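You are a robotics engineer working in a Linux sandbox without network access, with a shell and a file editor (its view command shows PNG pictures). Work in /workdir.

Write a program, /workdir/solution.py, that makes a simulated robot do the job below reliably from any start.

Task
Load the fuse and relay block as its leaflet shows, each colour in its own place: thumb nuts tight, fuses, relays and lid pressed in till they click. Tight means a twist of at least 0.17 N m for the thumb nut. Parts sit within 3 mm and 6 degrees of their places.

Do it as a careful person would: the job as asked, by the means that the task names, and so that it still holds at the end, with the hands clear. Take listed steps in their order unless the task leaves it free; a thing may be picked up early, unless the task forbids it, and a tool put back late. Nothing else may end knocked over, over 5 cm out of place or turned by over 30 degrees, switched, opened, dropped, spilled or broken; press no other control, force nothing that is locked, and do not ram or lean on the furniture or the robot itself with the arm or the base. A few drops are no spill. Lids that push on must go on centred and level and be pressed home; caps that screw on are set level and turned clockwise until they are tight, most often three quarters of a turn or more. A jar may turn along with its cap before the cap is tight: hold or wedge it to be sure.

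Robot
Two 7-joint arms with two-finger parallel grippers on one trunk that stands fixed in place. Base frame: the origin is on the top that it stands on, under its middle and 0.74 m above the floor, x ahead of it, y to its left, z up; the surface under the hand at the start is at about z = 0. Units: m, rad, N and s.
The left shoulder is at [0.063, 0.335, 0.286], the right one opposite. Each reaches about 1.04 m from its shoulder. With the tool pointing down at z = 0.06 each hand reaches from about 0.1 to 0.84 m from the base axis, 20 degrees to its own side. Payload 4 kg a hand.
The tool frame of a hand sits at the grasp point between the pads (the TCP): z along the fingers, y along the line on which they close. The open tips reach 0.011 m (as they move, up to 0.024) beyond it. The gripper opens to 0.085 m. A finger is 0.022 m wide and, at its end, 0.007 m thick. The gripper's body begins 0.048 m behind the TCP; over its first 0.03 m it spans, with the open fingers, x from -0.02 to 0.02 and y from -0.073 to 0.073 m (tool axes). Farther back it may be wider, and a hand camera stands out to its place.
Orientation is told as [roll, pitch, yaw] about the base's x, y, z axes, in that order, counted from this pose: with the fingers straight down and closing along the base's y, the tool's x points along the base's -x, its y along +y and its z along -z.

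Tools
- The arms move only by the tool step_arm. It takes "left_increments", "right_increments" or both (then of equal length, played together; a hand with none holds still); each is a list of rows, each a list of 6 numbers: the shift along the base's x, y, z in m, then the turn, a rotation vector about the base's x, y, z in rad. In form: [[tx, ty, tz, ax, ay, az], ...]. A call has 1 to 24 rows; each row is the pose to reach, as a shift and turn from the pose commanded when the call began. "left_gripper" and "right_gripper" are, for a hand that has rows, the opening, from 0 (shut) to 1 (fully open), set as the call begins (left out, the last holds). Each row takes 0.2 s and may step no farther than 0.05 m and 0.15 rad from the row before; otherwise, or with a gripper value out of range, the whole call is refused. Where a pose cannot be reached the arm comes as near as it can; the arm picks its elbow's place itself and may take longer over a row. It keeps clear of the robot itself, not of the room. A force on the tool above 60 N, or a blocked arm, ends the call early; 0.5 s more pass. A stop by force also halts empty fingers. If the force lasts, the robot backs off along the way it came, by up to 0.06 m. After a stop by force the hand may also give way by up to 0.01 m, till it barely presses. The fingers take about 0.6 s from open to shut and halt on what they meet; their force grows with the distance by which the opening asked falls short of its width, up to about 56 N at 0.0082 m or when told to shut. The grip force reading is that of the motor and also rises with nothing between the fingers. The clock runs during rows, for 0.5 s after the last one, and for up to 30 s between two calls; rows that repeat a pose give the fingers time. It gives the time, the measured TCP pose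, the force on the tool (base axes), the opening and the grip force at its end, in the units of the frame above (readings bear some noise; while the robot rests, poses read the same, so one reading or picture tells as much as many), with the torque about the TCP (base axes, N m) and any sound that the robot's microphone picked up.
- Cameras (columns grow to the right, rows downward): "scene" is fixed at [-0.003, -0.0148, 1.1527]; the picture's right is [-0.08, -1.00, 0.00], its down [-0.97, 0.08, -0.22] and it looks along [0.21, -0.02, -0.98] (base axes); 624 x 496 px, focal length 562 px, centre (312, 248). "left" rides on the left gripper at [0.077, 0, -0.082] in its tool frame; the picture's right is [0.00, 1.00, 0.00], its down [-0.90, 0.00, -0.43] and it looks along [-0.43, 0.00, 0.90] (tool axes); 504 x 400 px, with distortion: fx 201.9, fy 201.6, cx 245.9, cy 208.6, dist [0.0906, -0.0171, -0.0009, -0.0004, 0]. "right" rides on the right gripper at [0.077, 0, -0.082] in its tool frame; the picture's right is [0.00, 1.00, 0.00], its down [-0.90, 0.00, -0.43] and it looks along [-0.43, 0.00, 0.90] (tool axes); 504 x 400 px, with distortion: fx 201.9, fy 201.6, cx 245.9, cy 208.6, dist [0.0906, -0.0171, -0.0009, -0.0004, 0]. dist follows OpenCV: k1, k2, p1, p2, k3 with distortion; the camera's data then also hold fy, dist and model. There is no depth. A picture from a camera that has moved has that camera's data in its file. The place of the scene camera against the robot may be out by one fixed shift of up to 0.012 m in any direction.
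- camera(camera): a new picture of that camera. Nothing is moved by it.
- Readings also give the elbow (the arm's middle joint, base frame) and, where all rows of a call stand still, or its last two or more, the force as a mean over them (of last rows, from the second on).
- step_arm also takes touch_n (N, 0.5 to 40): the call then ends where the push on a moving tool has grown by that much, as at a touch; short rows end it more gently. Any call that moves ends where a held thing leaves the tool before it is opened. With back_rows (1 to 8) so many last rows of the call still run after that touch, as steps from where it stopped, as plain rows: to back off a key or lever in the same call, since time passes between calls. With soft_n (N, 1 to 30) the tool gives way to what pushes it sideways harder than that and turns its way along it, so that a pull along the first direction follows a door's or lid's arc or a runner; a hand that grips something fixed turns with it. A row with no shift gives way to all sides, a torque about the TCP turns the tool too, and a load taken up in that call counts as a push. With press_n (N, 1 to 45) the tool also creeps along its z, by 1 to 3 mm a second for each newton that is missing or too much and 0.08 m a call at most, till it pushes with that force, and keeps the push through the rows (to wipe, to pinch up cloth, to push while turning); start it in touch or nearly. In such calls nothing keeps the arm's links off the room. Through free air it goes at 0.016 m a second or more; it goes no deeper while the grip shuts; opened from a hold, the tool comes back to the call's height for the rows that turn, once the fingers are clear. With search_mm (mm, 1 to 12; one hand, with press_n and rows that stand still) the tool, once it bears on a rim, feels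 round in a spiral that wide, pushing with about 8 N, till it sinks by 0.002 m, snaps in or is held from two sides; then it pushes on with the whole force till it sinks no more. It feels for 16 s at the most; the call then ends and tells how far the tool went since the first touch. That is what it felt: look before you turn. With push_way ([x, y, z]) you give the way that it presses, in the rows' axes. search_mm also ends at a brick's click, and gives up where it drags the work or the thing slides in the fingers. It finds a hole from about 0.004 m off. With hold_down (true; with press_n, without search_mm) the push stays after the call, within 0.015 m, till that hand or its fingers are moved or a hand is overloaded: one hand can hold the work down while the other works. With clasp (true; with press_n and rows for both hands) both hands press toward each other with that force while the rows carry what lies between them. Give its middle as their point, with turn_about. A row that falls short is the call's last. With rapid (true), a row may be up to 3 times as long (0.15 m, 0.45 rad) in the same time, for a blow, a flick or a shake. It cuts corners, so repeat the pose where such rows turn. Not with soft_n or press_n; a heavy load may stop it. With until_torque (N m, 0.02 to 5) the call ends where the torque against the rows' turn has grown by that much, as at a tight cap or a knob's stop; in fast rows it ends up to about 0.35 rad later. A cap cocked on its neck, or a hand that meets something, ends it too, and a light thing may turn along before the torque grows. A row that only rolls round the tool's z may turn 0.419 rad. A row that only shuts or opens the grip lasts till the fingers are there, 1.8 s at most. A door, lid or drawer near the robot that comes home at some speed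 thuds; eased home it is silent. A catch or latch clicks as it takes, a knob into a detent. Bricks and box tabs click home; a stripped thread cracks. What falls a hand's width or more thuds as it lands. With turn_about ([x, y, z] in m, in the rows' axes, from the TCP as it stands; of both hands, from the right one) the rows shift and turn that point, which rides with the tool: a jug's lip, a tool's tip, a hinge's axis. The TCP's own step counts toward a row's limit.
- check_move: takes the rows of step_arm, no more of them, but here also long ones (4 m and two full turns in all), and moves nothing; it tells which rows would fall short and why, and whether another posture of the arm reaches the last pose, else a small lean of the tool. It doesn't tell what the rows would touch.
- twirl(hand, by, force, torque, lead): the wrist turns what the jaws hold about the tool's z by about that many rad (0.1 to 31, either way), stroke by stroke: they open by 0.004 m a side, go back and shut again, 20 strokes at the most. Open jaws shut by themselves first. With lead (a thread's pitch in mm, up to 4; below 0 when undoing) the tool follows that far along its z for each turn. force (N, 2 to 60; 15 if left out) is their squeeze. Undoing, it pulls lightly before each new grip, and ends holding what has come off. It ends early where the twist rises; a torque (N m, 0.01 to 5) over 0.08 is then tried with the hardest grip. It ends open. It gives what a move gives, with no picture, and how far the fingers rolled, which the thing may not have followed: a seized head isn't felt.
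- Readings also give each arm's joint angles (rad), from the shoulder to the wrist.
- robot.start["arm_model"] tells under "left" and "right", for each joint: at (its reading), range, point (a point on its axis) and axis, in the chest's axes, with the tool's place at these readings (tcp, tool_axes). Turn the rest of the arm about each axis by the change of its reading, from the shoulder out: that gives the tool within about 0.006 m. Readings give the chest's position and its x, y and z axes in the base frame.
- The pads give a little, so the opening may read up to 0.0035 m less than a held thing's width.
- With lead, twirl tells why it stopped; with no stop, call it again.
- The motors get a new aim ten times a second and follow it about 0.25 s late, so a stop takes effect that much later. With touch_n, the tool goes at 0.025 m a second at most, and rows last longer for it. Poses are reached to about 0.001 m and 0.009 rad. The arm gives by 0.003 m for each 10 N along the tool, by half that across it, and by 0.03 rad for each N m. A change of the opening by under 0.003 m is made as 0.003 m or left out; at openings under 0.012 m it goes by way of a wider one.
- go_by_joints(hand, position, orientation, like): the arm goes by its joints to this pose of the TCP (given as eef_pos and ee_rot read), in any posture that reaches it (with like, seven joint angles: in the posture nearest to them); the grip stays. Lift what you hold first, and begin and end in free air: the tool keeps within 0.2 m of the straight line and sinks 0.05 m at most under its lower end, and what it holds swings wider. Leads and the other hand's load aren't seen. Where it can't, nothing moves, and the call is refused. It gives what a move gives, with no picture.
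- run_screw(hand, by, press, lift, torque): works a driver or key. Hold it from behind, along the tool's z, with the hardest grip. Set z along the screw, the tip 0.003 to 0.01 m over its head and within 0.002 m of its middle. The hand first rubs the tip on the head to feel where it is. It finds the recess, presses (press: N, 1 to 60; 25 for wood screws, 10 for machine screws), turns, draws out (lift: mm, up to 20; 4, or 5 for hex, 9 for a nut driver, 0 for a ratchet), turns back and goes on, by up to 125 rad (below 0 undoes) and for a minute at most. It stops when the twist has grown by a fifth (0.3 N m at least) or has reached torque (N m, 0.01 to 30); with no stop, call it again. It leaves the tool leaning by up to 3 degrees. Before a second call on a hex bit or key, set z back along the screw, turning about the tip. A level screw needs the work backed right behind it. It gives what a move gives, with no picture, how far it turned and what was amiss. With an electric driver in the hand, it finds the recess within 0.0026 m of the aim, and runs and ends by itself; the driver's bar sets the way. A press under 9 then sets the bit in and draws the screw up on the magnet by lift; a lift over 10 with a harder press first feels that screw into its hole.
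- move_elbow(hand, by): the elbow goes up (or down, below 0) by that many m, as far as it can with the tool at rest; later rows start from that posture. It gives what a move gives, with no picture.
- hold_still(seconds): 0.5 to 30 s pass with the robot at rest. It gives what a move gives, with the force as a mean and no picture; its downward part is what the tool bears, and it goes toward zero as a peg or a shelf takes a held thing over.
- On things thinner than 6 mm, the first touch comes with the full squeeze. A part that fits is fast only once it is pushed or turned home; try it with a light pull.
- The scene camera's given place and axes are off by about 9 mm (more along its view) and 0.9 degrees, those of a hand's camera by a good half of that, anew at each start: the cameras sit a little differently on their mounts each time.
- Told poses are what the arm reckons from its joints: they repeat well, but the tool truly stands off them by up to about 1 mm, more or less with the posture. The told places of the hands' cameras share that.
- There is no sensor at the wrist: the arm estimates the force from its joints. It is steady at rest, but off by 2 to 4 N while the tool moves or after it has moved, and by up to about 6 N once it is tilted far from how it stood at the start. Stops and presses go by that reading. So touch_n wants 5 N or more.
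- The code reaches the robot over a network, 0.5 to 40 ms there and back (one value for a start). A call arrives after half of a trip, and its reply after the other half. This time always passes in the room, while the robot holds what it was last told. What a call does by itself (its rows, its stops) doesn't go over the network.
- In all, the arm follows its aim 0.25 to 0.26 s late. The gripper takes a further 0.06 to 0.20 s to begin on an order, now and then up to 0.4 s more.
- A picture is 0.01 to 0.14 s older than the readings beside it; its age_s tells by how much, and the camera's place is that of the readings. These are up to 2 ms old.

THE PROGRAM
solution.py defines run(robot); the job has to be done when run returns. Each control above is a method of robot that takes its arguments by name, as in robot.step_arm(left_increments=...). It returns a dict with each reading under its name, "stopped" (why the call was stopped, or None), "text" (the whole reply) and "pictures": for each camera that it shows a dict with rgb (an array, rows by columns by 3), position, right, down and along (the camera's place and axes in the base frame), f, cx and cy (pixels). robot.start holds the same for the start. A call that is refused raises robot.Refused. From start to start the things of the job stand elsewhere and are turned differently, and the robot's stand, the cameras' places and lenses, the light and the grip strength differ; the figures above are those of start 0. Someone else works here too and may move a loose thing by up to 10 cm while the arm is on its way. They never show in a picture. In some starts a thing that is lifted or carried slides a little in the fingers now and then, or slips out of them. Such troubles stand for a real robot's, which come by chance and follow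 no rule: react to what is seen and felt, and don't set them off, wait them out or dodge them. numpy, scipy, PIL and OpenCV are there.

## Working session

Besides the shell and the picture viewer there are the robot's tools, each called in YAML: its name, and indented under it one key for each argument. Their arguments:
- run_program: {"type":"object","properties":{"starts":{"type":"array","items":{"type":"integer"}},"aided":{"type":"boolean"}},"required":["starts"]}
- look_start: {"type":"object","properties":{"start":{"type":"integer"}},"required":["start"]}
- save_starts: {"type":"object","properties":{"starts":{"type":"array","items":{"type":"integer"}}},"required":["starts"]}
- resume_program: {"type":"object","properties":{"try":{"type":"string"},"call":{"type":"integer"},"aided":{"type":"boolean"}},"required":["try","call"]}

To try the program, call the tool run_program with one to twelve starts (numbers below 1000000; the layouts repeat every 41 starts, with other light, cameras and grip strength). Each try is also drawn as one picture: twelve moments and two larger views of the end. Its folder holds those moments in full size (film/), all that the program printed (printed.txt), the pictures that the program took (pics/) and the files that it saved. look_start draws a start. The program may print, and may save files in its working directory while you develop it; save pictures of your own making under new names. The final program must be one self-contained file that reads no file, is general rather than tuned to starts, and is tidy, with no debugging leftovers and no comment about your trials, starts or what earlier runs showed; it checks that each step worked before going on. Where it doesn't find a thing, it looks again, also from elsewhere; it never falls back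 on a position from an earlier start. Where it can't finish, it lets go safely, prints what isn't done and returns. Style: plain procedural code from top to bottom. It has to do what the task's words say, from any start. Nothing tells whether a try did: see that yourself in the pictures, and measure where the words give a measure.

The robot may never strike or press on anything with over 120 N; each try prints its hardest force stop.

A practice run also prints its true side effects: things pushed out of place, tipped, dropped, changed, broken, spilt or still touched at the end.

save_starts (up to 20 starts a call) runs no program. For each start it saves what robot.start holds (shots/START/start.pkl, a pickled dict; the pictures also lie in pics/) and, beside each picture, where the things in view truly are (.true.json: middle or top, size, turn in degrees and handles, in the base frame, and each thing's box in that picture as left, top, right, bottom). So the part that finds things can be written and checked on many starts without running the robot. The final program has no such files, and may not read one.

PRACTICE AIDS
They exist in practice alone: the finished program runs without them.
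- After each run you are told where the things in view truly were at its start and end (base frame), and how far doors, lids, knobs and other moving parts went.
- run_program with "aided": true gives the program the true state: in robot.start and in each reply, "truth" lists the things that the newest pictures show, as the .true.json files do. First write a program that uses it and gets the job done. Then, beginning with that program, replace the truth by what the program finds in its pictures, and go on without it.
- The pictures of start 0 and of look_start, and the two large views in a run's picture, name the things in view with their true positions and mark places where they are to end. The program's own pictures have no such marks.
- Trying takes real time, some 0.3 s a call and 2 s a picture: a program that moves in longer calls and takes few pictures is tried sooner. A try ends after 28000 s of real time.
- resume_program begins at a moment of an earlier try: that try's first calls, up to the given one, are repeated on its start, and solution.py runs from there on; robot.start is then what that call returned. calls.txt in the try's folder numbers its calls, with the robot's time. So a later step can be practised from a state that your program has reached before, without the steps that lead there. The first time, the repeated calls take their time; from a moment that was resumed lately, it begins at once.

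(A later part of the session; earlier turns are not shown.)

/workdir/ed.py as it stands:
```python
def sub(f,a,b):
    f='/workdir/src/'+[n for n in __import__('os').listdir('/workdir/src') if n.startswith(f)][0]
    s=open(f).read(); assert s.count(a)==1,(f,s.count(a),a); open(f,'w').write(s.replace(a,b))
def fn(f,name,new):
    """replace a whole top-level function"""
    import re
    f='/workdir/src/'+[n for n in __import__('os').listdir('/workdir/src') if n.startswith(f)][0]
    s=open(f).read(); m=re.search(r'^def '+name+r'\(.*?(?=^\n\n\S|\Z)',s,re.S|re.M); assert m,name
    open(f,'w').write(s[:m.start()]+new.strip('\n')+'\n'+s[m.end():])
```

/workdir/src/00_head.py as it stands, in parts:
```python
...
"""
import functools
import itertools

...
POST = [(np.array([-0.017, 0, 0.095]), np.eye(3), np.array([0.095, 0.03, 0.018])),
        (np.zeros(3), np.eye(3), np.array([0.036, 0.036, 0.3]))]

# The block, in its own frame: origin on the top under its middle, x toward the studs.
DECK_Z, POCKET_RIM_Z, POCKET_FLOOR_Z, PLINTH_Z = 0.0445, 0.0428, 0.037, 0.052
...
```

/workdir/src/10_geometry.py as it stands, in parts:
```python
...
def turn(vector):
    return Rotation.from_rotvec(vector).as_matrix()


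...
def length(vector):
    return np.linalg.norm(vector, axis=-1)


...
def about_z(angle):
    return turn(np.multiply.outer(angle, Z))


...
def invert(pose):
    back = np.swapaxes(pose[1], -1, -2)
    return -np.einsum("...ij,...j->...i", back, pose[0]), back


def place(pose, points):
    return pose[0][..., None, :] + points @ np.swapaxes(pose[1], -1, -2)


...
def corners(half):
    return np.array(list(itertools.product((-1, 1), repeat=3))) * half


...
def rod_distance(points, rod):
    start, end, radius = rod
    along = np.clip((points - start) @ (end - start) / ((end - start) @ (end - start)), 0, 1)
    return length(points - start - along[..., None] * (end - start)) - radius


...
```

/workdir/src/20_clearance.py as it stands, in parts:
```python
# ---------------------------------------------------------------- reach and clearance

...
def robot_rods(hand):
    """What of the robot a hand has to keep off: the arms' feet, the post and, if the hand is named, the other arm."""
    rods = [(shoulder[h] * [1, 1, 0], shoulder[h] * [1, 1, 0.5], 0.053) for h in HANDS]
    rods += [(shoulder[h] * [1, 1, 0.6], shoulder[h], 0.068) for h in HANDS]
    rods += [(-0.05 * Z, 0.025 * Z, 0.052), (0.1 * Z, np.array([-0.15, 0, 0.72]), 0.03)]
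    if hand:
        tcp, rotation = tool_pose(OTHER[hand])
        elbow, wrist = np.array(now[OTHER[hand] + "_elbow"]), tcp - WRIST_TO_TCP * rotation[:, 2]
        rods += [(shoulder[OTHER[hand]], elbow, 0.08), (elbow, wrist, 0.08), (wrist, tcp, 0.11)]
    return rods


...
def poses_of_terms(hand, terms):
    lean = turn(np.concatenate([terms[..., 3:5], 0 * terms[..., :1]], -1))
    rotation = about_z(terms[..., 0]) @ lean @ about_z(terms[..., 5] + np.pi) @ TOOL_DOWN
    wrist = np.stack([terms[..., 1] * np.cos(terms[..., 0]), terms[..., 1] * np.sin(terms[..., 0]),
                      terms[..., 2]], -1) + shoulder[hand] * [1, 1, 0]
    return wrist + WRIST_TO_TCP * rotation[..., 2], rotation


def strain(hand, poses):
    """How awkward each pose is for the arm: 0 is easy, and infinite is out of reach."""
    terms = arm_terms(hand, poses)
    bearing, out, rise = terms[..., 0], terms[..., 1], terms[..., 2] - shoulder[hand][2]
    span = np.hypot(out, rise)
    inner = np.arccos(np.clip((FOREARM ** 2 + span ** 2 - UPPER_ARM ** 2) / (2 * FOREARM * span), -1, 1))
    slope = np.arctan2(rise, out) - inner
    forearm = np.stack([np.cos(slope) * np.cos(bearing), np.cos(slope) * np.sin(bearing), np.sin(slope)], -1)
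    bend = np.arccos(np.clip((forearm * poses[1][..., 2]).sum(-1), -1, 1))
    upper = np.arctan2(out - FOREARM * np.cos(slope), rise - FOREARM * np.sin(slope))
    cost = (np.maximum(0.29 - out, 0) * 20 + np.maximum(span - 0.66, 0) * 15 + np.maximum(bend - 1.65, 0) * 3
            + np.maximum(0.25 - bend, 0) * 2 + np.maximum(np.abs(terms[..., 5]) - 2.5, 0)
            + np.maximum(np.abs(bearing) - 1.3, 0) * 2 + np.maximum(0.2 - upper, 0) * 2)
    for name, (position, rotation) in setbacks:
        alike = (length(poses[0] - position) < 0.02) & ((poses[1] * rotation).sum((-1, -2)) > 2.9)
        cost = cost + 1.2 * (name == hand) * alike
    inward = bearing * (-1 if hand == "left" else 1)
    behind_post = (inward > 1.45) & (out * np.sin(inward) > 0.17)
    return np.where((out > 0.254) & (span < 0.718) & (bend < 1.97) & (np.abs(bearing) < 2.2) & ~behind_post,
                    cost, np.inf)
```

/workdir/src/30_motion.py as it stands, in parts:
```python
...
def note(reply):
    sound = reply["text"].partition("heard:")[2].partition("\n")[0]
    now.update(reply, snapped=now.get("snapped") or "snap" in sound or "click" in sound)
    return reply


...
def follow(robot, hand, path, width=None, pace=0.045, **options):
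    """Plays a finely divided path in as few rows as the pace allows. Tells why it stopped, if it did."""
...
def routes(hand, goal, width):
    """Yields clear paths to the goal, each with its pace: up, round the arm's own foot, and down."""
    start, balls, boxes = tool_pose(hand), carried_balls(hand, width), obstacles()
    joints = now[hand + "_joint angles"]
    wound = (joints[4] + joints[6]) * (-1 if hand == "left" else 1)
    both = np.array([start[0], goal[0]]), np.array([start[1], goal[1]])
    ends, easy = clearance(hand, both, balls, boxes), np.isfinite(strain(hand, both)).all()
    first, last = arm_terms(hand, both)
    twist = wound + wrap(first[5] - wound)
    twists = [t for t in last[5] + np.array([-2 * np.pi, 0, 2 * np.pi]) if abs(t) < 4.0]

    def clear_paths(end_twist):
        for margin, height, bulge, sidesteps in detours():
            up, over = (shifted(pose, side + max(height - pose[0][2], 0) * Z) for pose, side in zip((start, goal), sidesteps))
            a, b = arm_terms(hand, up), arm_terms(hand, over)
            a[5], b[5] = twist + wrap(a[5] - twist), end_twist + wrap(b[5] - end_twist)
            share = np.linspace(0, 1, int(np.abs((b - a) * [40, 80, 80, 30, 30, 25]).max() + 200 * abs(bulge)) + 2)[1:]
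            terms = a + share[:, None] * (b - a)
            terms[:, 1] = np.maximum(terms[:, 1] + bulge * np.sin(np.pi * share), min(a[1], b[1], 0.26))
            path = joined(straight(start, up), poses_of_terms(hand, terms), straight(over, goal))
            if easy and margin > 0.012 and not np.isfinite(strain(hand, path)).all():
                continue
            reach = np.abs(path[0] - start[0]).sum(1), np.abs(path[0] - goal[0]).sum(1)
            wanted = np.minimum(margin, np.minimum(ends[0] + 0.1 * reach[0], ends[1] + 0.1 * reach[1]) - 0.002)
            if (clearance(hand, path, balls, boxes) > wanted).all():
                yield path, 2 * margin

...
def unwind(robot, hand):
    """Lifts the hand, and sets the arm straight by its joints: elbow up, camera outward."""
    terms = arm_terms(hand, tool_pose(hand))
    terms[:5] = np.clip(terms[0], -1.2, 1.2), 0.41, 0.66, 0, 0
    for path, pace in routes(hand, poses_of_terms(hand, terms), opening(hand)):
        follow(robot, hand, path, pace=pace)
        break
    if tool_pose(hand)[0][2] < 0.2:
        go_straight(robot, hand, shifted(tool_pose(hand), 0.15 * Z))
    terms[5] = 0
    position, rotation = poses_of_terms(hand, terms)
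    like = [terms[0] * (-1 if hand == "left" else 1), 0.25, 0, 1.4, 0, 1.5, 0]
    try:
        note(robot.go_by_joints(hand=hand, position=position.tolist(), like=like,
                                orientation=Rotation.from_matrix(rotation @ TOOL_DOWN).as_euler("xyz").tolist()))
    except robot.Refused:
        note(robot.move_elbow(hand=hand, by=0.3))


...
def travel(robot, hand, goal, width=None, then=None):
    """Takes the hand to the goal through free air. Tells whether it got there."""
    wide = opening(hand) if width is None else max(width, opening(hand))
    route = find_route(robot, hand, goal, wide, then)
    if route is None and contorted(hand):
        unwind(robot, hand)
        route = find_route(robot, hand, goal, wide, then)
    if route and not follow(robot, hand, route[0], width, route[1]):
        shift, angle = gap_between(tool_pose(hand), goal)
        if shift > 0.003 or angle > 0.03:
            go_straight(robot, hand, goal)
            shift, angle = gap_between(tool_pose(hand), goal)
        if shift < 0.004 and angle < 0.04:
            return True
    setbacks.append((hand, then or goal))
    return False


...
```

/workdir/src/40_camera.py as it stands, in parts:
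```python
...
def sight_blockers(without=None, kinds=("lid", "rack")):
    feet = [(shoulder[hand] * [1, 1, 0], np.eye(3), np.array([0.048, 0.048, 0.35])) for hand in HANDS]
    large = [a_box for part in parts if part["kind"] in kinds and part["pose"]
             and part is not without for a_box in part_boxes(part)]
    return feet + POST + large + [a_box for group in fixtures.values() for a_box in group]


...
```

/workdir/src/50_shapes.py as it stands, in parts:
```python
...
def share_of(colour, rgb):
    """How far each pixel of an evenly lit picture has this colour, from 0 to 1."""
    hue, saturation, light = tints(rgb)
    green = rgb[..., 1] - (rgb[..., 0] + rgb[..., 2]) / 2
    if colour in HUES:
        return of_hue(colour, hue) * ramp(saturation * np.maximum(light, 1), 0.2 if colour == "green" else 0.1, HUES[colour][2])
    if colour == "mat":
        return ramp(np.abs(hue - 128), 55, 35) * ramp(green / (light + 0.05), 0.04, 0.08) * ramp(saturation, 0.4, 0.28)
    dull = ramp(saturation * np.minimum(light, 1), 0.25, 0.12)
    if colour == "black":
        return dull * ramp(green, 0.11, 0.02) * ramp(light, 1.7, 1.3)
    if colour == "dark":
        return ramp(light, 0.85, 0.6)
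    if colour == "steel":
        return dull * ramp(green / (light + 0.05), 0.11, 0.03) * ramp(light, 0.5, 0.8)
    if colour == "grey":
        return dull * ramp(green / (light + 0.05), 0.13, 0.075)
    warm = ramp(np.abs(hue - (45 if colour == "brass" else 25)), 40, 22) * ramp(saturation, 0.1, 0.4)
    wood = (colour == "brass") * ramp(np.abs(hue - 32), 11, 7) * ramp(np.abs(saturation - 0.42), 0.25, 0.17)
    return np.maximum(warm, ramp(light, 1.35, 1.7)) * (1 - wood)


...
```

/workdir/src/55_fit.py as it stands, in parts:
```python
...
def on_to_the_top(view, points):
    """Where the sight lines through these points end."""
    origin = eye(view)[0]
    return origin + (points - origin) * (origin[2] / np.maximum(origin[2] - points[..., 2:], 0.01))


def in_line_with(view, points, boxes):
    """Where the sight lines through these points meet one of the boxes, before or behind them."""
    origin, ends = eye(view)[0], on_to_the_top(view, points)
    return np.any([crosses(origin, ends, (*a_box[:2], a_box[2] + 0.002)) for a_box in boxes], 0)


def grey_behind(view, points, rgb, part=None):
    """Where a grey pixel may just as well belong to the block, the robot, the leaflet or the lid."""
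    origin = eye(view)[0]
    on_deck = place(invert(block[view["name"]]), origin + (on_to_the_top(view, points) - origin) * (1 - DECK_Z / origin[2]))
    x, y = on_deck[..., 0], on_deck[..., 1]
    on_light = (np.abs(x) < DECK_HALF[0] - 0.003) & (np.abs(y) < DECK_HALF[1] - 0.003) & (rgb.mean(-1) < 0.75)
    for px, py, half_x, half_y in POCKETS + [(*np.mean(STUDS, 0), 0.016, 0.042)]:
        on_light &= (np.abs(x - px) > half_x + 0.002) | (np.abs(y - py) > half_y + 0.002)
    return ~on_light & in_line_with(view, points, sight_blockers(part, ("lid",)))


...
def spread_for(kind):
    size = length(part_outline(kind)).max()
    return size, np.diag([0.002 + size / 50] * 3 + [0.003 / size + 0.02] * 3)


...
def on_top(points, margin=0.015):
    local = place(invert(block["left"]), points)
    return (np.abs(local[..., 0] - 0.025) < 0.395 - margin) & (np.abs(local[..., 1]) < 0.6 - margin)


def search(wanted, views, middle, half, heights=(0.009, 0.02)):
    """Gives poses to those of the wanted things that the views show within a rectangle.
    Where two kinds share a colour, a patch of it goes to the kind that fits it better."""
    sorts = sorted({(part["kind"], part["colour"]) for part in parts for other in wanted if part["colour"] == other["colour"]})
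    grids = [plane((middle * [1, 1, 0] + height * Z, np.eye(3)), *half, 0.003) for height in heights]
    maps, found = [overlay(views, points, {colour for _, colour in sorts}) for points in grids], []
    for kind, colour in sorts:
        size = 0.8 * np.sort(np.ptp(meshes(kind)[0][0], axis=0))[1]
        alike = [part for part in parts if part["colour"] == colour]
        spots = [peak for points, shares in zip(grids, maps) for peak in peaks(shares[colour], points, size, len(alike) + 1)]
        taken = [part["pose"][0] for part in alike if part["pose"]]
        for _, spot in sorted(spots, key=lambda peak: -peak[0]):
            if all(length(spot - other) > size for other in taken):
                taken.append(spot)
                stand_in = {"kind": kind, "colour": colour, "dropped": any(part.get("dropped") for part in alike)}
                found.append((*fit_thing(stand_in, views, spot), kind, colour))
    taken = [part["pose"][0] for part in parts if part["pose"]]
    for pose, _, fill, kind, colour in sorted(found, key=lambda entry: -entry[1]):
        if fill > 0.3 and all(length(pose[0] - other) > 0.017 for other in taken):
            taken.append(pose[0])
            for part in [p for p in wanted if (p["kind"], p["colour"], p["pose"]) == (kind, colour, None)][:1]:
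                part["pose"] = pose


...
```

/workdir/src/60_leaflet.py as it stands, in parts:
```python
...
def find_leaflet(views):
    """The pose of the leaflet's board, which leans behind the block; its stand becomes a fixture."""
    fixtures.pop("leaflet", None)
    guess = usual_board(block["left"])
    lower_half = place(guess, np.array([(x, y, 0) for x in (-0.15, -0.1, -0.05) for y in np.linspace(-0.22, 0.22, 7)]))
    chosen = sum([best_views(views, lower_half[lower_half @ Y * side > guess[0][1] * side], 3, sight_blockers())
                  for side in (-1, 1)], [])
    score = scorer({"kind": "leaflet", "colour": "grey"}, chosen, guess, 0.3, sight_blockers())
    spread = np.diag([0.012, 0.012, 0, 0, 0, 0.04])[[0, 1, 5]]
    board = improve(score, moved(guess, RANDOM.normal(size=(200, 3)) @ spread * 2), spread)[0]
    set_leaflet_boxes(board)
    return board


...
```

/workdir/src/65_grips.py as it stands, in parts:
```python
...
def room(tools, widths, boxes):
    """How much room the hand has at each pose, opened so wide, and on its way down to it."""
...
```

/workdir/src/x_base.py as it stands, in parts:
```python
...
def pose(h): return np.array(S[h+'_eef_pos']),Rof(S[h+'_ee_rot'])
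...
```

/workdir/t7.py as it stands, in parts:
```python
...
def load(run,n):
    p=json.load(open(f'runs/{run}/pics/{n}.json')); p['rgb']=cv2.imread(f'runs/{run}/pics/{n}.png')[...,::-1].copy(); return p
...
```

```bash
cd /workdir; cat > p1.py <<'E'
from ed import *
sub('00','''        (np.zeros(3), np.eye(3), np.array([0.036, 0.036, 0.3]))]
''','''        (np.zeros(3), np.eye(3), np.array([0.036, 0.036, 0.3]))]
MAST = (0.1 * Z, np.array([-0.15, 0, 0.72]), 0.03)
''')
sub('20','''    rods += [(-0.05 * Z, 0.025 * Z, 0.052), (0.1 * Z, np.array([-0.15, 0, 0.72]), 0.03)]''','''    rods += [(-0.05 * Z, 0.025 * Z, 0.052), MAST]''')
fn('20','clearance','''
def clearances(hand, poses, balls, boxes, floor=0.0):
    """For the top, each box and each piece of the robot: its least distance from the balls at each tool pose,
    good up to 0.03 m."""
    points = place(poses, balls[:, :3])
    low, high = points.min(0) - balls[:, 3:] - 0.031, points.max(0) + balls[:, 3:] + 0.031
    shapes = [(a_box, box_distance) for a_box in boxes + POST] + [(rod, rod_distance) for rod in robot_rods(hand)]
    least = np.ones((len(shapes) + 1, len(points)))
    least[-1] = (points[..., 2] - floor - balls[:, 3]).min(-1)
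    for k, (shape, distance) in enumerate(shapes):
        ends = place(shape, corners(shape[2])) if distance is box_distance else np.add.outer(
            [-shape[2], shape[2]], np.array(shape[:2])).reshape(4, 3)
        near = ((ends.max(0) > low) & (ends.min(0) < high)).all(1)
        if near.any():
            least[k] = (distance(points[:, near], shape) - balls[near, 3]).min(-1)
    return least


def clearance(hand, poses, balls, boxes, floor=0.0):
    return clearances(hand, poses, balls, boxes, floor).min(0)
''')
sub('20','''    cost = (np.maximum(0.29 - out, 0) * 20''','''    elbow = shoulder[hand] + UPPER_ARM * (about_z(bearing) @ turn(np.multiply.outer(upper, Y)) @ Z)
    cost = (np.maximum(0.29 - out, 0) * 20''')
sub('20',''' + np.maximum(0.2 - upper, 0) * 2)''',''' + np.maximum(0.2 - upper, 0) * 2
            + np.maximum(0.24 - rod_distance(elbow, MAST), 0) * 12)''')
sub('30','''    ends, easy = clearance(hand, both, balls, boxes), np.isfinite(strain(hand, both)).all()''','''    ends, easy = clearances(hand, both, balls, boxes), np.isfinite(strain(hand, both)).all()''')
sub('30','''            reach = np.abs(path[0] - start[0]).sum(1), np.abs(path[0] - goal[0]).sum(1)
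            wanted = np.minimum(margin, np.minimum(ends[0] + 0.1 * reach[0], ends[1] + 0.1 * reach[1]) - 0.002)
            if (clearance(hand, path, balls, boxes) > wanted).all():
''','''            from_ends = ends[:, None] + 0.1 * np.abs(path[0][:, None] - both[0]).sum(-1)
            wanted = np.minimum(margin, from_ends.min(-1) - 0.002)
            if (clearances(hand, path, balls, boxes) > np.maximum(wanted.min(0), np.minimum(wanted, 0.002))).all():
''')
sub('30','''    terms[5] = 0
    position, rotation = poses_of_terms(hand, terms)
    like = [terms[0] * (-1 if hand == "left" else 1), 0.25, 0, 1.4, 0, 1.5, 0]
    try:
        note(robot.go_by_joints(hand=hand, position=position.tolist(), like=like,
                                orientation=Rotation.from_matrix(rotation @ TOOL_DOWN).as_euler("xyz").tolist()))
    except robot.Refused:
        note(robot.move_elbow(hand=hand, by=0.3))
''','''    for bearing, out_and_up in itertools.product((terms[0], terms[0] / 2, 0), ((0.41, 0.66), (0.33, 0.7), (0.46, 0.72))):
        position, rotation = poses_of_terms(hand, np.array([bearing, *out_and_up, 0, 0, 0]))
        like = [bearing * (-1 if hand == "left" else 1), 0.25, 0, 1.4, 0, 1.5, 0]
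        with contextlib.suppress(robot.Refused):
            note(robot.go_by_joints(hand=hand, position=position.tolist(), like=like,
                                    orientation=Rotation.from_matrix(rotation @ TOOL_DOWN).as_euler("xyz").tolist()))
            return
    note(robot.move_elbow(hand=hand, by=0.3))
''')
sub('00','import functools\n','import contextlib\nimport functools\n')
sub('30','''    if route and not follow(robot, hand, route[0], width, route[1]):
''','''    if route and not follow(robot, hand, route[0], width, route[1]):
        if rod_distance(np.array(now[hand + "_elbow"]), MAST) < 0.13:
            note(robot.move_elbow(hand=hand, by=0.15))
''')
sub('55','''to the block, the robot, the leaflet or the lid."""
    origin = eye(view)[0]
    on_deck = place(invert(block[view["name"]]), origin + (on_to_the_top(view, points) - origin) * (1 - DECK_Z / origin[2]))''','''to the block, the robot, the leaflet, the lid or the room."""
    origin, ends = eye(view)[0], on_to_the_top(view, points)
    on_deck = place(invert(block[view["name"]]), origin + (ends - origin) * (1 - DECK_Z / origin[2]))''')
sub('55','''    return ~on_light & in_line_with(view, points, sight_blockers(part, ("lid",)))''','''    return ~on_top(ends, 0) | (~on_light & in_line_with(view, points, sight_blockers(part, ("lid",))))''')
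sub('55','''        if fill > 0.3 and all(length(pose[0] - other) > 0.017 for other in taken):''','''        if fill > 0.3 and on_top(pose[0], spread_for(kind)[0] / 3) and all(length(pose[0] - other) > 0.017 for other in taken):''')
sub('50','''    if colour == "grey":''','''    if colour in ("grey", "paper"):''')
sub('60','"colour": "grey"}','"colour": "paper"}')
E
python3 p1.py; grep -n "clearance(" src/[0-9]*.py; sed -n 1,30p runs/034_start71/trace.txt | cut -c1-200; python3 - <<'E'
import json,glob
for f in sorted(glob.glob('/workdir/shots/30/pics/*.true.json')):
    d=json.load(open(f)); print(f)
    for t in (d if isinstance(d,list) else d.get('things',d)): print('  ',{k:v for k,v in t.items() if k in('name','centre','yaw','tilt','size')})
E
```

```text
src/20_clearance.py:68:def clearance(hand, poses, balls, boxes, floor=0.0):
src/40_camera.py:117:        usable[usable] = clearance(hand, pick_out(poses, usable), hand_balls(FULL_OPENING), obstacles()) > 0.02
src/45_block.py:138:    usable = (strain(hand, poses) < 1.2) & (clearance(hand, poses, hand_balls(FULL_OPENING), obstacles()) > 0.03)
src/65_grips.py:64:            least[some] = np.minimum(clearance(None, poses, balls, boxes, -0.006),
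src/65_grips.py:65:                                     clearance(None, shifted(poses, HOVER * Z), balls[balls[:, 3] > 0.02], boxes))
[12 c5]     unwind left [-0.07, 0.34, 1.02, 1.52, -0.28, 1.45, 0.31] [-0.82, 0.24, -0.03, 1.44, 0.0, 1.47, -0.0]
[195 c125] ['green', 'blue', 'red', 'yellow', 'red', 'green', 'yellow', 'blue', 'black', 'purple', 'purple', 'teal', 'teal', 'black']
[195 c125]    wood rack [194.9, -439.5, 9.0] up[0.0, 0.0, 1.0] None
[195 c125]    wood rack [345.6, -440.7, 9.0] up[0.0, 0.0, 1.0] None
[195 c125]    grey lid [367.2, 242.4, 36.0] up[0.0, 0.0, 1.0] None
[195 c125]    orange main fuse [83.1, -113.3, 7.0] up[0.0, 0.0, 1.0] None
[195 c125]    red thumb nut [15.5, 243.7, 12.5] up[0.0, 0.0, 1.0] None
[195 c125]    red thumb nut [170.8, 220.7, 12.5] up[0.0, 0.0, 1.0] None
[195 c125]    red fuse [153.9, -631.0, 4.5] up[1.0, 0.0, 0.0] None
[195 c125]    yellow fuse [19.2, -179.0, 4.5] up[1.0, 0.0, 0.0] None
[195 c125]    green fuse [382.4, -294.6, 4.5] up[1.0, 0.0, 0.0] None
[195 c125]    blue fuse [88.2, -185.0, 4.5] up[1.0, 0.0, 0.0] None
[195 c125]    red fuse [136.1, -287.5, 4.5] up[1.0, 0.0, 0.0] None
[195 c125]    yellow fuse [362.0, -113.5, 4.5] up[1.0, 0.0, 0.0] None
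[195 c125]    green fuse [53.5, -425.8, 4.5] up[1.0, 0.0, 0.0] None
[195 c125]    blue fuse [220.8, -582.0, 4.5] up[1.0, 0.0, 0.0] None
[195 c125]    black relay [381.4, -222.6, 11.0] up[1.0, 0.0, 0.0] None
[195 c125]    purple relay [498.1, -448.0, 11.0] up[1.0, 0.0, 0.0] None
[195 c125]    teal relay [434.1, -499.2, 11.0] up[1.0, 0.0, 0.0] None
[195 c125]    black relay [472.5, -574.4, 11.0] up[1.0, 0.0, 0.0] None
[195 c125]    purple relay [342.8, -618.5, 11.0] up[1.0, 0.0, 0.0] None
[195 c125]    teal relay [336.8, -46.5, 11.0] up[1.0, 0.0, 0.0] None
[195 c125] == orange main fuse [52.4, 51.5]
[195 c125]   take left stage [83.1, -113.3, 7.0] up[0.0, 0.0, 1.0] v5.0 w19 gap8 tilt15
[202 c128]     refit [0.0, -0.1, 0.0] 0.3deg fill 0.81 true-bel [-0.1, 0.4, 0.0] tilt 0 yaw -58.0
[218 c139]     refit [-1.3, -0.6, 0.0] 1.7deg fill 0.82 true-bel [0.2, 0.8, 0.0] tilt 0 yaw -90.0
[218 c139]     set down True [235.1, 59.9, 7.0] [-1.3, -0.6, 0.0]
[218 c139]   take left direct [233.8, 59.2, 7.0] up[0.0, 0.0, 1.0] v2.6 w19 gap8 tilt0
[219 c142]     refit [-0.4, 0.4, 0.0] 0.3deg fill 0.81 true-bel [0.5, 0.4, 0.0] tilt 0 yaw -90.0
[228 c149]     held: seen [0, 0, 0] 0mrad true-bel [-0.3, 0.5, 0.1] tilt 0 yaw -89.0
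/workdir/shots/30/pics/000_left.true.json
   {'name': 'main fuse', 'centre': [0.083, -0.113, 0.007], 'size': [0.068, 0.019, 0.014], 'yaw': -58.0, 'tilt': 0}
   {'name': 'maxi fuse', 'centre': [0.155, -0.631, 0.005], 'size': [0.009, 0.029, 0.034], 'yaw': -103.0, 'tilt': 90}
   {'name': 'maxi fuse', 'centre': [0.383, -0.294, 0.005], 'size': [0.009, 0.029, 0.034], 'yaw': -41.0, 'tilt': 90}
   {'name': 'maxi fuse', 'centre': [0.362, -0.113, 0.005], 'size': [0.009, 0.029, 0.034], 'yaw': -140.0, 'tilt': 90}
   {'name': 'maxi fuse', 'centre': [0.055, -0.426, 0.005], 'size': [0.009, 0.029, 0.034], 'yaw': -95.0, 'tilt': 90}
   {'name': 'maxi fuse', 'centre': [0.089, -0.185, 0.005], 'size': [0.009, 0.029, 0.034], 'yaw': 140.0, 'tilt': 90}
   {'name': 'maxi fuse', 'centre': [0.138, -0.287, 0.005], 'size': [0.009, 0.029, 0.034], 'yaw': -144.0, 'tilt': 90}
   {'name': 'maxi fuse', 'centre': [0.02, -0.179, 0.005], 'size': [0.009, 0.029, 0.034], 'yaw': -11.0, 'tilt': 90}
   {'name': 'plug-in relay', 'centre': [0.337, -0.047, 0.011], 'size': [0.028, 0.022, 0.038], 'yaw': 89.0, 'tilt': 90}
   {'name': 'plug-in relay', 'centre': [0.382, -0.222, 0.011], 'size': [0.028, 0.022, 0.038], 'yaw': 180.0, 'tilt': 90}
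   {'name': 'plug-in relay', 'centre': [0.498, -0.448, 0.011], 'size': [0.028, 0.022, 0.038], 'yaw': -18.0, 'tilt': 90}
   {'name': 'plug-in relay', 'centre': [0.435, -0.498, 0.011], 'size': [0.028, 0.022, 0.038], 'yaw': 173.0, 'tilt': 90}
   {'name': 'plug-in relay', 'centre': [0.473, -0.574, 0.011], 'size': [0.028, 0.022, 0.038], 'yaw': -93.0, 'tilt': 90}
   {'name': 'plug-in relay', 'centre': [0.344, -0.62, 0.011], 'size': [0.028, 0.022, 0.038], 'yaw': -10.0, 'tilt': 90}
   {'name': 'thumb nut', 'centre': [0.171, 0.22, 0.013], 'size': [0.025, 0.025, 0.025], 'yaw': -158.0, 'tilt': 0}
   {'name': 'thumb nut', 'centre': [0.015, 0.243, 0.013], 'size': [0.025, 0.025, 0.025], 'yaw': -6.0, 'tilt': 0}
/workdir/shots/30/pics/000_right.true.json
   {'name': 'main fuse', 'centre': [0.083, -0.113, 0.007], 'size': [0.068, 0.019, 0.014], 'yaw': -58.0, 'tilt': 0}
   {'name': 'maxi fuse', 'centre': [0.155, -0.631, 0.005], 'size': [0.009, 0.029, 0.034], 'yaw': -103.0, 'tilt': 90}
   {'name': 'maxi fuse', 'centre': [0.383, -0.294, 0.005], 'size': [0.009, 0.029, 0.034], 'yaw': -41.0, 'tilt': 90}
   {'name': 'maxi fuse', 'centre': [0.362, -0.113, 0.005], 'size': [0.009, 0.029, 0.034], 'yaw': -140.0, 'tilt': 90}
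   {'name': 'maxi fuse', 'centre': [0.055, -0.426, 0.005], 'size': [0.009, 0.029, 0.034], 'yaw': -95.0, 'tilt': 90}
   {'name': 'maxi fuse', 'centre': [0.089, -0.185, 0.005], 'size': [0.009, 0.029, 0.034], 'yaw': 140.0, 'tilt': 90}
   {'name': 'maxi fuse', 'centre': [0.138, -0.287, 0.005], 'size': [0.009, 0.029, 0.034], 'yaw': -144.0, 'tilt': 90}
   {'name': 'maxi fuse', 'centre': [0.02, -0.179, 0.005], 'size': [0.009, 0.029, 0.034], 'yaw': -11.0, 'tilt': 90}
   {'name': 'plug-in relay', 'centre': [0.337, -0.047, 0.011], 'size': [0.028, 0.022, 0.038], 'yaw': 89.0, 'tilt': 90}
   {'name': 'plug-in relay', 'centre': [0.382, -0.222, 0.011], 'size': [0.028, 0.022, 0.038], 'yaw': 180.0, 'tilt': 90}
   {'name': 'plug-in relay', 'centre': [0.498, -0.448, 0.011], 'size': [0.028, 0.022, 0.038], 'yaw': -18.0, 'tilt': 90}
   {'name': 'plug-in relay', 'centre': [0.435, -0.498, 0.011], 'size': [0.028, 0.022, 0.038], 'yaw': 173.0, 'tilt': 90}
   {'name': 'plug-in relay', 'centre': [0.473, -0.574, 0.011], 'size': [0.028, 0.022, 0.038], 'yaw': -93.0, 'tilt': 90}
   {'name': 'plug-in relay', 'centre': [0.344, -0.62, 0.011], 'size': [0.028, 0.022, 0.038], 'yaw': -10.0, 'tilt': 90}
   {'name': 'thumb nut', 'centre': [0.171, 0.22, 0.013], 'size': [0.025, 0.025, 0.025], 'yaw': -158.0, 'tilt': 0}
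   {'name': 'thumb nut', 'centre': [0.015, 0.243, 0.013], 'size': [0.025, 0.025, 0.025], 'yaw': -6.0, 'tilt': 0}
/workdir/shots/30/pics/000_scene.true.json
   {'name': 'main fuse', 'centre': [0.083, -0.113, 0.007], 'size': [0.068, 0.019, 0.014], 'yaw': -58.0, 'tilt': 0}
   {'name': 'maxi fuse', 'centre': [0.155, -0.631, 0.005], 'size': [0.009, 0.029, 0.034], 'yaw': -103.0, 'tilt': 90}
   {'name': 'maxi fuse', 'centre': [0.383, -0.294, 0.005], 'size': [0.009, 0.029, 0.034], 'yaw': -41.0, 'tilt': 90}
   {'name': 'maxi fuse', 'centre': [0.362, -0.113, 0.005], 'size': [0.009, 0.029, 0.034], 'yaw': -140.0, 'tilt': 90}
   {'name': 'maxi fuse', 'centre': [0.055, -0.426, 0.005], 'size': [0.009, 0.029, 0.034], 'yaw': -95.0, 'tilt': 90}
   {'name': 'maxi fuse', 'centre': [0.089, -0.185, 0.005], 'size': [0.009, 0.029, 0.034], 'yaw': 140.0, 'tilt': 90}
   {'name': 'maxi fuse', 'centre': [0.138, -0.287, 0.005], 'size': [0.009, 0.029, 0.034], 'yaw': -144.0, 'tilt': 90}
   {'name': 'maxi fuse', 'centre': [0.02, -0.179, 0.005], 'size': [0.009, 0.029, 0.034], 'yaw': -11.0, 'tilt': 90}
   {'name': 'plug-in relay', 'centre': [0.337, -0.047, 0.011], 'size': [0.028, 0.022, 0.038], 'yaw': 89.0, 'tilt': 90}
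   {'name': 'plug-in relay', 'centre': [0.382, -0.222, 0.011], 'size': [0.028, 0.022, 0.038], 'yaw': 180.0, 'tilt': 90}
   {'name': 'plug-in relay', 'centre': [0.498, -0.448, 0.011], 'size': [0.028, 0.022, 0.038], 'yaw': -18.0, 'tilt': 90}
   {'name': 'plug-in relay', 'centre': [0.435, -0.498, 0.011], 'size': [0.028, 0.022, 0.038], 'yaw': 173.0, 'tilt': 90}
   {'name': 'plug-in relay', 'centre': [0.473, -0.574, 0.011], 'size': [0.028, 0.022, 0.038], 'yaw': -93.0, 'tilt': 90}
   {'name': 'plug-in relay', 'centre': [0.344, -0.62, 0.011], 'size': [0.028, 0.022, 0.038], 'yaw': -10.0, 'tilt': 90}
   {'name': 'thumb nut', 'centre': [0.171, 0.22, 0.013], 'size': [0.025, 0.025, 0.025], 'yaw': -158.0, 'tilt': 0}
   {'name': 'thumb nut', 'centre': [0.015, 0.243, 0.013], 'size': [0.025, 0.025, 0.025], 'yaw': -6.0, 'tilt': 0}
```

```bash
cd /workdir; cat t20.py; grep -h "push from\|step p" runs/034_start71/trace.txt | head -8 | cut -c1-150; python3 - <<'E'
import json
d=json.load(open('/workdir/shots/30/pics/000_scene.true.json')); print(d[1])
E
```

```text
exec(open('off.py').read())
def newparts():
    return [dict(kind=k,colour=c,pose=None) for k,c in [('main fuse','orange')]+[('thumb nut','red')]*2+[('fuse',c) for c in('green','blue','red','yellow')]*2+[('relay',c) for c in('black','purple','teal')]*2]
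for run in sys.argv[1:]:
    L=load(run); V=[v for v in L['views'] if v['tag'] in('survey','cal')]; parts.clear(); B=block['left'][0]
    f='v/%s.pkl'%run
    if os.path.exists(f): P,F=pickle.load(open(f,'rb')); parts+=P; fixtures.update(F)
    else:
        find_leaflet(V)
        w=[dict(kind='rack',colour='wood',pose=None) for _ in(0,1)]; parts+=w; search(w,V,B+[.025,0,0],(.39,.59),(.018,))
        w=[dict(kind='lid',colour='grey',pose=None)]; parts+=w; search(w,V,B+[.025,0,0],(.39,.59),(.05,))
        w=newparts(); parts+=w; search(w,V,B+[.025,0,0],(.39,.59)); pickle.dump((parts,fixtures),open(f,'wb'))
    places=[(np.mean(STUDS,0),np.pi/2)]+[(s,0) for s in STUDS]+[(p,np.pi/2) for p in FUSE_POCKETS]+[(p,0) for p in RELAY_POCKETS]+[((0,0),np.pi/2)]
    print(run)
    for part,(xy,yaw) in zip(parts[3:]+parts[2:3],places):
        t=time.time(); k=part['kind']
        fits=chain(block['left'],(np.r_[xy,LET_GO_Z[k]],about_z(yaw))); t1=0
        d=direct_plans(part,fits); t2=time.time()-t
        def desc(p): 
            T=tools_for(part['pose'],p); return '%s v%.1f w%.0f gap%.0f tilt%.0f'%(p['hand'][0],p['value'],p['width']*1e3,p['gap']*1e3,np.degrees(np.arccos(np.clip(-T[1][2,2],-1,1))))
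        out='%-9s %s'%(k,part['pose'][0][:2])
        if d: out+=' | direct '+desc(d[0])
        if not d or d[0]['value']<-1.5:
            s=staging_plans(part,fits); out+=' | stage '+(desc(s[0])+' to %s'%s[0]['spot'][0][:2] if s else 'NONE')
            if s: part['pose']=s[0]['spot']; d=direct_plans(part,fits); out+=' skew%s then '%np.degrees(s[0]['skew']).astype(int).tolist()*1+(desc(d[0]) if d else 'NONE')
        if len(sys.argv)==2 or 'NONE' in out or 'skew[0, 0, 0]' not in out and 'skew' in out or 'gap3' in out: print(out,'%.1f'%(time.time()-t))
        part['pose']=chain(block['left'],(np.r_[xy,HOME_Z[k]],about_z(yaw)))
[259 c166]       step p [219.3, 112.7, 93.5] F [0.6, 2.0, 0.2] w 0.0 | stopped in row 8 (right hand): the held thing left the tool
[846 c294]       step p [219.6, -38.6, 87.1] F [0.1, 1.2, 0.5] w 0.0 | stopped in row 12 (right hand): TOUCH
[848 c295]     push from 4.9 to 0.1 F [0.0, 0.0, 12.2] drift [0.1, 0.3] 0.01
[915 c328]       step p [219.2, -85.4, 75.9] F [1.2, 0.0, -1.1] w 29.2 | stopped in row 15 (left hand): TOUCH
[928 c335]       step p [220.3, -68.1, 88.2] F [0.4, 0.6, -0.7] w 0.0 | stopped in row 11 (left hand): TOUCH
[933 c337]     push from 6.0 to 0.2 F [0.2, 3.1, 23.3] drift [-0.5, 1.0] 0.013
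[956 c352]       step p [158.7, -659.5, 64.1] F [1.4, 2.1, -0.6] w 0.0 | stopped in row 11 (right hand): the held thing left the tool
[1000 c382]       step p [363.1, -421.1, 149.5] F [2.5, 2.7, 0.6] w 0.0 | heard: thud stopped in row 19 (right hand): the held thing left the toolTraceback (most recent call last):
  File "<stdin>", line 2, in <module>
KeyError: 1
```

```bash
cd /workdir; cat > takes.py <<'E'
import re,sys,glob,collections
C=collections.defaultdict(lambda:[0,0,0]); bad=[]
for f in sum([sorted(glob.glob(f'runs/{r}*/trace.txt')) for r in sys.argv[1:]],[]):
    L=open(f).read().split('\n'); kind=''
    for i,l in enumerate(L):
        m=re.search(r'== \w+ ([a-z ]+) \[',l)
        if m: kind=m.group(1)
        m=re.search(r'  take (\w+) (\w+) (\[.*?\]) up(\[.*?\]) v(\S+) w(\d+) gap(\d+) tilt(\d+)',l)
        if not m: continue
        seg=[]
        for x in L[i+1:]:
            if '  take ' in x or '==' in x: break
            seg.append(x)
        s='\n'.join(seg); fail='!take failed' in s and '!travel failed' not in s.split('!take failed')[0]
        slip=not fail and 'left the tool' in s
        k=(kind,m.group(2),int(m.group(6)),int(m.group(7)),'tilt>0' if int(m.group(8))>5 else 'vert'); C[k][0]+=1; C[k][1]+=fail; C[k][2]+=slip
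        if fail: bad.append((f[5:-10],kind,l[l.index('take'):]))
for k in sorted(C): print(k,C[k])
for b in bad: print(*b)
E
python3 takes.py 021 023 024 025 034
```

```text
('fuse', 'direct', 29, 8, 'tilt>0') [263, 51, 2]
('fuse', 'stage', 28, 8, 'tilt>0') [1, 0, 0]
('fuse', 'stage', 29, 3, 'tilt>0') [10, 9, 0]
('fuse', 'stage', 29, 3, 'vert') [3, 1, 0]
('fuse', 'stage', 29, 5, 'tilt>0') [3, 3, 0]
('fuse', 'stage', 29, 5, 'vert') [3, 0, 0]
('fuse', 'stage', 29, 8, 'tilt>0') [53, 3, 2]
('fuse', 'stage', 29, 8, 'vert') [134, 2, 3]
('fuse', 'stage', 34, 8, 'tilt>0') [19, 10, 1]
('fuse', 'stage', 34, 8, 'vert') [10, 2, 0]
('lid', 'direct', 14, 8, 'vert') [26, 0, 0]
('lid', 'stage', 14, 8, 'tilt>0') [1, 1, 0]
('main fuse', 'direct', 19, 8, 'vert') [29, 0, 0]
('main fuse', 'stage', 19, 8, 'tilt>0') [11, 0, 0]
('relay', 'direct', 22, 8, 'tilt>0') [1, 1, 0]
('relay', 'direct', 28, 8, 'tilt>0') [159, 5, 2]
('relay', 'direct', 28, 8, 'vert') [1, 0, 1]
('relay', 'stage', 28, 3, 'tilt>0') [1, 0, 0]
('relay', 'stage', 28, 8, 'tilt>0') [47, 3, 0]
('relay', 'stage', 28, 8, 'vert') [42, 1, 0]
('relay', 'stage', 38, 8, 'tilt>0') [6, 1, 0]
('relay', 'stage', 38, 8, 'vert') [2, 0, 0]
('thumb nut', 'direct', 25, 8, 'vert') [66, 3, 3]
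('thumb nut', 'stage', 25, 3, 'tilt>0') [1, 1, 0]
('thumb nut', 'stage', 25, 5, 'tilt>0') [1, 1, 0]
('thumb nut', 'stage', 25, 8, 'tilt>0') [35, 4, 2]
('thumb nut', 'stage', 25, 8, 'vert') [18, 0, 7]
021_start28 relay take right direct [137.1, -449.6, 11.0] up[1.0, 0.0, 0.0] v1.9 w28 gap8 tilt45
021_start4 thumb nut take left stage [358.8, 189.7, 60.0] up[0.0, -0.95, -0.31] v-1.6 w25 gap5 tilt56
021_start5 thumb nut take right direct [216.7, 121.9, 12.5] up[0.0, 0.0, 1.0] v2.1 w25 gap8 tilt0
023_start11 fuse take left stage [221.1, -279.6, 4.5] up[1.0, 0.0, 0.0] v-0.9 w34 gap8 tilt0
023_start11 fuse take left stage [221.9, -279.1, 6.2] up[0.99, 0.11, 0.02] v-2.0 w34 gap8 tilt9
023_start12 relay take right stage [157.3, -315.3, 11.0] up[1.0, 0.0, 0.0] v4.1 w28 gap8 tilt60
023_start13 thumb nut take right direct [257.3, 293.2, 12.5] up[0.0, 0.0, 1.0] v0.4 w25 gap8 tilt0
023_start15 thumb nut take left stage [361.4, 180.3, 62.2] up[0.65, -0.2, -0.73] v0.5 w25 gap8 tilt63
023_start16 relay take right direct [530.1, -249.8, 11.0] up[1.0, 0.0, 0.0] v1.9 w28 gap8 tilt45
023_start16 relay take right direct [529.3, -249.4, 11.0] up[1.0, 0.0, 0.0] v2.1 w28 gap8 tilt45
023_start18 fuse take left direct [215.9, 170.8, 4.5] up[1.0, 0.0, 0.0] v0.2 w29 gap8 tilt60
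023_start18 fuse take left direct [216.7, 171.2, 4.5] up[1.0, 0.0, 0.0] v0.2 w29 gap8 tilt60
023_start18 fuse take left direct [216.8, 171.1, 4.5] up[1.0, 0.0, 0.0] v0.2 w29 gap8 tilt60
023_start18 fuse take left direct [216.7, 171.0, 4.5] up[1.0, 0.0, 0.0] v0.2 w29 gap8 tilt60
023_start18 fuse take left direct [216.7, 171.0, 4.5] up[1.0, 0.0, 0.0] v0.2 w29 gap8 tilt60
023_start18 fuse take left direct [216.9, 171.0, 4.5] up[1.0, 0.0, 0.0] v0.2 w29 gap8 tilt60
023_start18 fuse take left direct [216.6, 170.9, 4.5] up[1.0, 0.0, 0.0] v0.2 w29 gap8 tilt60
023_start18 fuse take left direct [216.6, 171.0, 4.5] up[1.0, 0.0, 0.0] v0.2 w29 gap8 tilt60
023_start18 fuse take left direct [216.1, 171.0, 4.5] up[1.0, 0.0, 0.0] v0.2 w29 gap8 tilt60
023_start18 fuse take left direct [216.7, 171.1, 4.5] up[1.0, 0.0, 0.0] v0.2 w29 gap8 tilt60
023_start18 fuse take left stage [492.2, -168.3, 4.5] up[1.0, 0.0, 0.0] v-0.9 w29 gap3 tilt0
023_start18 fuse take left direct [216.9, 171.0, 4.5] up[1.0, 0.0, 0.0] v0.2 w29 gap8 tilt60
023_start18 fuse take left direct [216.8, 170.9, 4.5] up[1.0, 0.0, 0.0] v0.2 w29 gap8 tilt60
023_start18 fuse take left direct [216.9, 171.0, 4.5] up[1.0, 0.0, 0.0] v0.2 w29 gap8 tilt60
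023_start18 fuse take left direct [216.3, 171.1, 4.5] up[1.0, 0.0, 0.0] v0.2 w29 gap8 tilt60
023_start18 fuse take left direct [216.7, 171.1, 4.5] up[1.0, 0.0, 0.0] v0.2 w29 gap8 tilt60
023_start18 fuse take left direct [216.4, 171.0, 4.5] up[1.0, 0.0, 0.0] v0.2 w29 gap8 tilt60
023_start18 fuse take left direct [217.1, 171.0, 4.5] up[1.0, 0.0, 0.0] v0.2 w29 gap8 tilt60
023_start18 fuse take left direct [216.5, 171.0, 4.5] up[1.0, 0.0, 0.0] v0.2 w29 gap8 tilt60
023_start18 fuse take left direct [216.9, 170.9, 4.5] up[1.0, 0.0, 0.0] v0.2 w29 gap8 tilt60
023_start18 fuse take left direct [217.0, 171.2, 4.5] up[1.0, 0.0, 0.0] v0.2 w29 gap8 tilt60
023_start18 fuse take left direct [216.5, 171.0, 4.5] up[1.0, 0.0, 0.0] v0.2 w29 gap8 tilt60
023_start18 fuse take left direct [217.0, 171.1, 4.5] up[1.0, 0.0, 0.0] v0.2 w29 gap8 tilt60
023_start18 fuse take left direct [216.6, 171.1, 4.5] up[1.0, 0.0, 0.0] v0.2 w29 gap8 tilt60
023_start18 fuse take left direct [216.6, 171.1, 4.5] up[1.0, 0.0, 0.0] v0.2 w29 gap8 tilt60
023_start18 fuse take left direct [216.4, 170.9, 4.5] up[1.0, 0.0, 0.0] v0.2 w29 gap8 tilt60
023_start18 fuse take left direct [216.7, 171.1, 4.5] up[1.0, 0.0, 0.0] v0.2 w29 gap8 tilt60
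023_start18 fuse take left direct [217.0, 171.1, 4.5] up[1.0, 0.0, 0.0] v0.2 w29 gap8 tilt60
023_start18 fuse take left direct [216.9, 171.0, 4.5] up[1.0, 0.0, 0.0] v0.2 w29 gap8 tilt60
023_start18 fuse take left direct [216.8, 171.0, 4.5] up[1.0, 0.0, 0.0] v0.2 w29 gap8 tilt60
023_start18 fuse take left direct [216.6, 170.8, 4.5] up[1.0, 0.0, 0.0] v0.2 w29 gap8 tilt60
023_start20 fuse take left stage [273.6, 260.0, 49.5] up[0.0, 0.0, 1.0] v-2.1 w29 gap5 tilt60
023_start20 fuse take left stage [427.6, 184.9, 4.5] up[1.0, 0.0, 0.0] v-1.3 w34 gap8 tilt0
023_start20 fuse take left stage [274.7, 259.3, 49.5] up[0.0, 0.0, 1.0] v-1.5 w29 gap3 tilt30
023_start20 fuse take left stage [274.7, 260.7, 49.5] up[0.0, 0.0, 1.0] v-1.8 w29 gap3 tilt30
023_start20 fuse take left stage [275.0, 261.1, 49.5] up[0.0, 0.0, 1.0] v-3.0 w29 gap5 tilt45
023_start20 fuse take left stage [444.2, 289.3, 4.5] up[1.0, 0.0, 0.0] v0.4 w29 gap8 tilt0
023_start20 fuse take left stage [275.6, 260.2, 49.5] up[0.0, 0.0, 1.0] v-2.9 w29 gap3 tilt45
023_start20 fuse take right stage [275.4, 261.2, 49.5] up[0.0, 0.0, 1.0] v-2.2 w29 gap3 tilt30
023_start20 fuse take left stage [274.0, 259.8, 49.5] up[0.0, 0.0, 1.0] v-2.4 w29 gap5 tilt45
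023_start20 fuse take left stage [444.8, 289.6, 4.5] up[1.0, 0.0, 0.0] v-0.3 w29 gap8 tilt15
023_start20 fuse take left stage [274.6, 259.7, 49.5] up[0.0, 0.0, 1.0] v-1.6 w29 gap3 tilt30
023_start20 fuse take left stage [273.4, 259.9, 49.5] up[0.0, 0.0, 1.0] v-2.4 w29 gap8 tilt60
023_start20 fuse take left stage [272.8, 263.5, 49.5] up[0.0, 0.0, 1.0] v-3.0 w29 gap8 tilt60
023_start6 thumb nut take left stage [191.4, -211.4, 12.5] up[0.0, 0.0, -1.0] v1.0 w25 gap8 tilt15
023_start6 thumb nut take left stage [196.8, -210.2, 15.2] up[-0.13, -0.21, -0.97] v0.6 w25 gap8 tilt54
025_start9 thumb nut take left direct [337.5, 319.2, 12.5] up[0.0, 0.0, 1.0] v2.0 w25 gap8 tilt0
025_start9 thumb nut take left stage [503.8, 266.8, 12.2] up[0.0, 1.0, 0.0] v2.5 w25 gap8 tilt30
025_start9 thumb nut take right stage [516.2, 270.2, 12.2] up[0.0, 1.0, 0.0] v-2.9 w25 gap3 tilt30
034_start63 fuse take left direct [415.0, 361.9, 4.5] up[1.0, 0.0, 0.0] v0.2 w29 gap8 tilt60
034_start63 fuse take left direct [414.2, 360.9, 4.5] up[1.0, 0.0, 0.0] v-1.0 w29 gap8 tilt60
034_start63 fuse take left direct [414.3, 359.9, 4.5] up[1.0, 0.0, 0.0] v0.2 w29 gap8 tilt60
034_start63 fuse take left direct [414.4, 359.7, 4.5] up[1.0, 0.0, 0.0] v-1.0 w29 gap8 tilt60
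034_start63 fuse take left direct [414.4, 401.1, 4.5] up[1.0, 0.0, 0.0] v0.2 w29 gap8 tilt60
034_start63 fuse take left direct [414.5, 400.7, 4.5] up[1.0, 0.0, 0.0] v-1.0 w29 gap8 tilt60
034_start63 fuse take left direct [293.6, 402.2, 4.5] up[1.0, 0.0, 0.0] v0.2 w29 gap8 tilt60
034_start63 fuse take left direct [293.5, 401.0, 4.5] up[1.0, 0.0, 0.0] v-1.0 w29 gap8 tilt60
034_start63 fuse take left direct [334.5, 361.1, 4.5] up[1.0, 0.0, 0.0] v0.2 w29 gap8 tilt60
034_start63 fuse take left direct [335.1, 360.2, 4.5] up[1.0, 0.0, 0.0] v-1.0 w29 gap8 tilt60
034_start63 fuse take left direct [294.8, 360.4, 4.5] up[1.0, 0.0, 0.0] v0.2 w29 gap8 tilt60
034_start63 fuse take left direct [294.2, 359.9, 4.5] up[1.0, 0.0, 0.0] v-1.0 w29 gap8 tilt60
034_start63 fuse take left direct [333.9, 361.3, 4.5] up[1.0, 0.0, 0.0] v0.2 w29 gap8 tilt60
034_start63 fuse take left direct [333.9, 360.4, 4.5] up[1.0, 0.0, 0.0] v-1.0 w29 gap8 tilt60
034_start63 fuse take left direct [334.5, 439.7, 4.5] up[1.0, 0.0, 0.0] v0.2 w29 gap8 tilt60
034_start63 fuse take left direct [334.3, 439.2, 4.5] up[1.0, 0.0, 0.0] v-1.0 w29 gap8 tilt60
034_start63 fuse take left direct [335.7, 479.2, 4.5] up[1.0, 0.0, 0.0] v0.2 w29 gap8 tilt60
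034_start63 fuse take left direct [335.5, 478.9, 4.5] up[1.0, 0.0, 0.0] v-1.0 w29 gap8 tilt60
034_start63 fuse take left direct [414.7, 400.7, 4.5] up[1.0, 0.0, 0.0] v0.2 w29 gap8 tilt60
034_start63 fuse take left direct [414.2, 400.3, 4.5] up[1.0, 0.0, 0.0] v-1.0 w29 gap8 tilt60
034_start63 lid take left stage [-67.7, 218.4, 36.0] up[0.0, 0.0, 1.0] v4.1 w14 gap8 tilt60
034_start64 relay take right stage [475.5, -111.0, 11.0] up[1.0, 0.0, 0.0] v5.3 w28 gap8 tilt0
034_start64 relay take right stage [601.2, -203.3, 11.0] up[1.0, 0.0, 0.0] v3.2 w38 gap8 tilt15
034_start64 relay take left direct [506.3, -84.8, 19.0] up[0.0, 0.0, 1.0] v3.0 w22 gap8 tilt15
034_start64 relay take right direct [541.7, -221.9, 11.0] up[1.0, 0.0, 0.0] v2.0 w28 gap8 tilt45
034_start64 relay take right stage [525.3, -236.5, 11.0] up[1.0, 0.0, 0.0] v1.9 w28 gap8 tilt15
034_start64 relay take left stage [467.3, 1.7, 11.0] up[1.0, 0.0, 0.0] v5.4 w28 gap8 tilt15
034_start68 fuse take right stage [230.1, -445.8, 4.5] up[1.0, 0.0, 0.0] v-2.2 w34 gap8 tilt30
034_start68 fuse take right stage [222.6, -441.1, 4.5] up[1.0, 0.0, 0.0] v-2.4 w34 gap8 tilt30
034_start68 fuse take right stage [217.1, -436.4, 4.5] up[1.0, 0.0, 0.0] v-2.7 w29 gap3 tilt15
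034_start68 fuse take right stage [217.5, -436.4, 4.5] up[1.0, 0.0, 0.0] v-3.2 w29 gap3 tilt15
034_start68 fuse take right stage [216.8, -437.2, 4.5] up[1.0, 0.0, 0.0] v-3.4 w29 gap3 tilt45
034_start68 fuse take right stage [216.5, -436.6, 4.5] up[1.0, 0.0, 0.0] v-3.6 w29 gap3 tilt15
034_start68 fuse take right stage [216.7, -436.5, 4.5] up[1.0, 0.0, 0.0] v-3.5 w34 gap8 tilt30
034_start68 fuse take right stage [210.8, -430.2, 4.5] up[1.0, 0.0, 0.0] v-2.4 w34 gap8 tilt30
034_start70 fuse take left direct [110.6, 34.1, 4.5] up[1.0, 0.0, 0.0] v-0.6 w29 gap8 tilt60
034_start71 fuse take right stage [271.4, -376.2, 12.4] up[0.81, 0.59, 0.05] v-2.0 w34 gap8 tilt36
034_start71 fuse take right stage [274.3, -374.4, 4.5] up[1.0, 0.0, 0.0] v-2.0 w34 gap8 tilt15
034_start71 fuse take right stage [274.0, -374.6, 4.5] up[1.0, 0.0, 0.0] v-3.9 w34 gap8 tilt15
034_start71 fuse take right stage [274.9, -368.7, 4.5] up[1.0, 0.0, 0.0] v-3.1 w34 gap8 tilt15
034_start71 fuse take right stage [275.5, -364.2, 4.5] up[1.0, 0.0, 0.0] v-3.9 w34 gap8 tilt15
034_start72 fuse take left stage [196.4, -243.8, 4.5] up[1.0, 0.0, 0.0] v2.4 w29 gap8 tilt0
034_start73 relay take left direct [213.5, 118.8, 11.0] up[1.0, 0.0, 0.0] v3.0 w28 gap8 tilt60
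```

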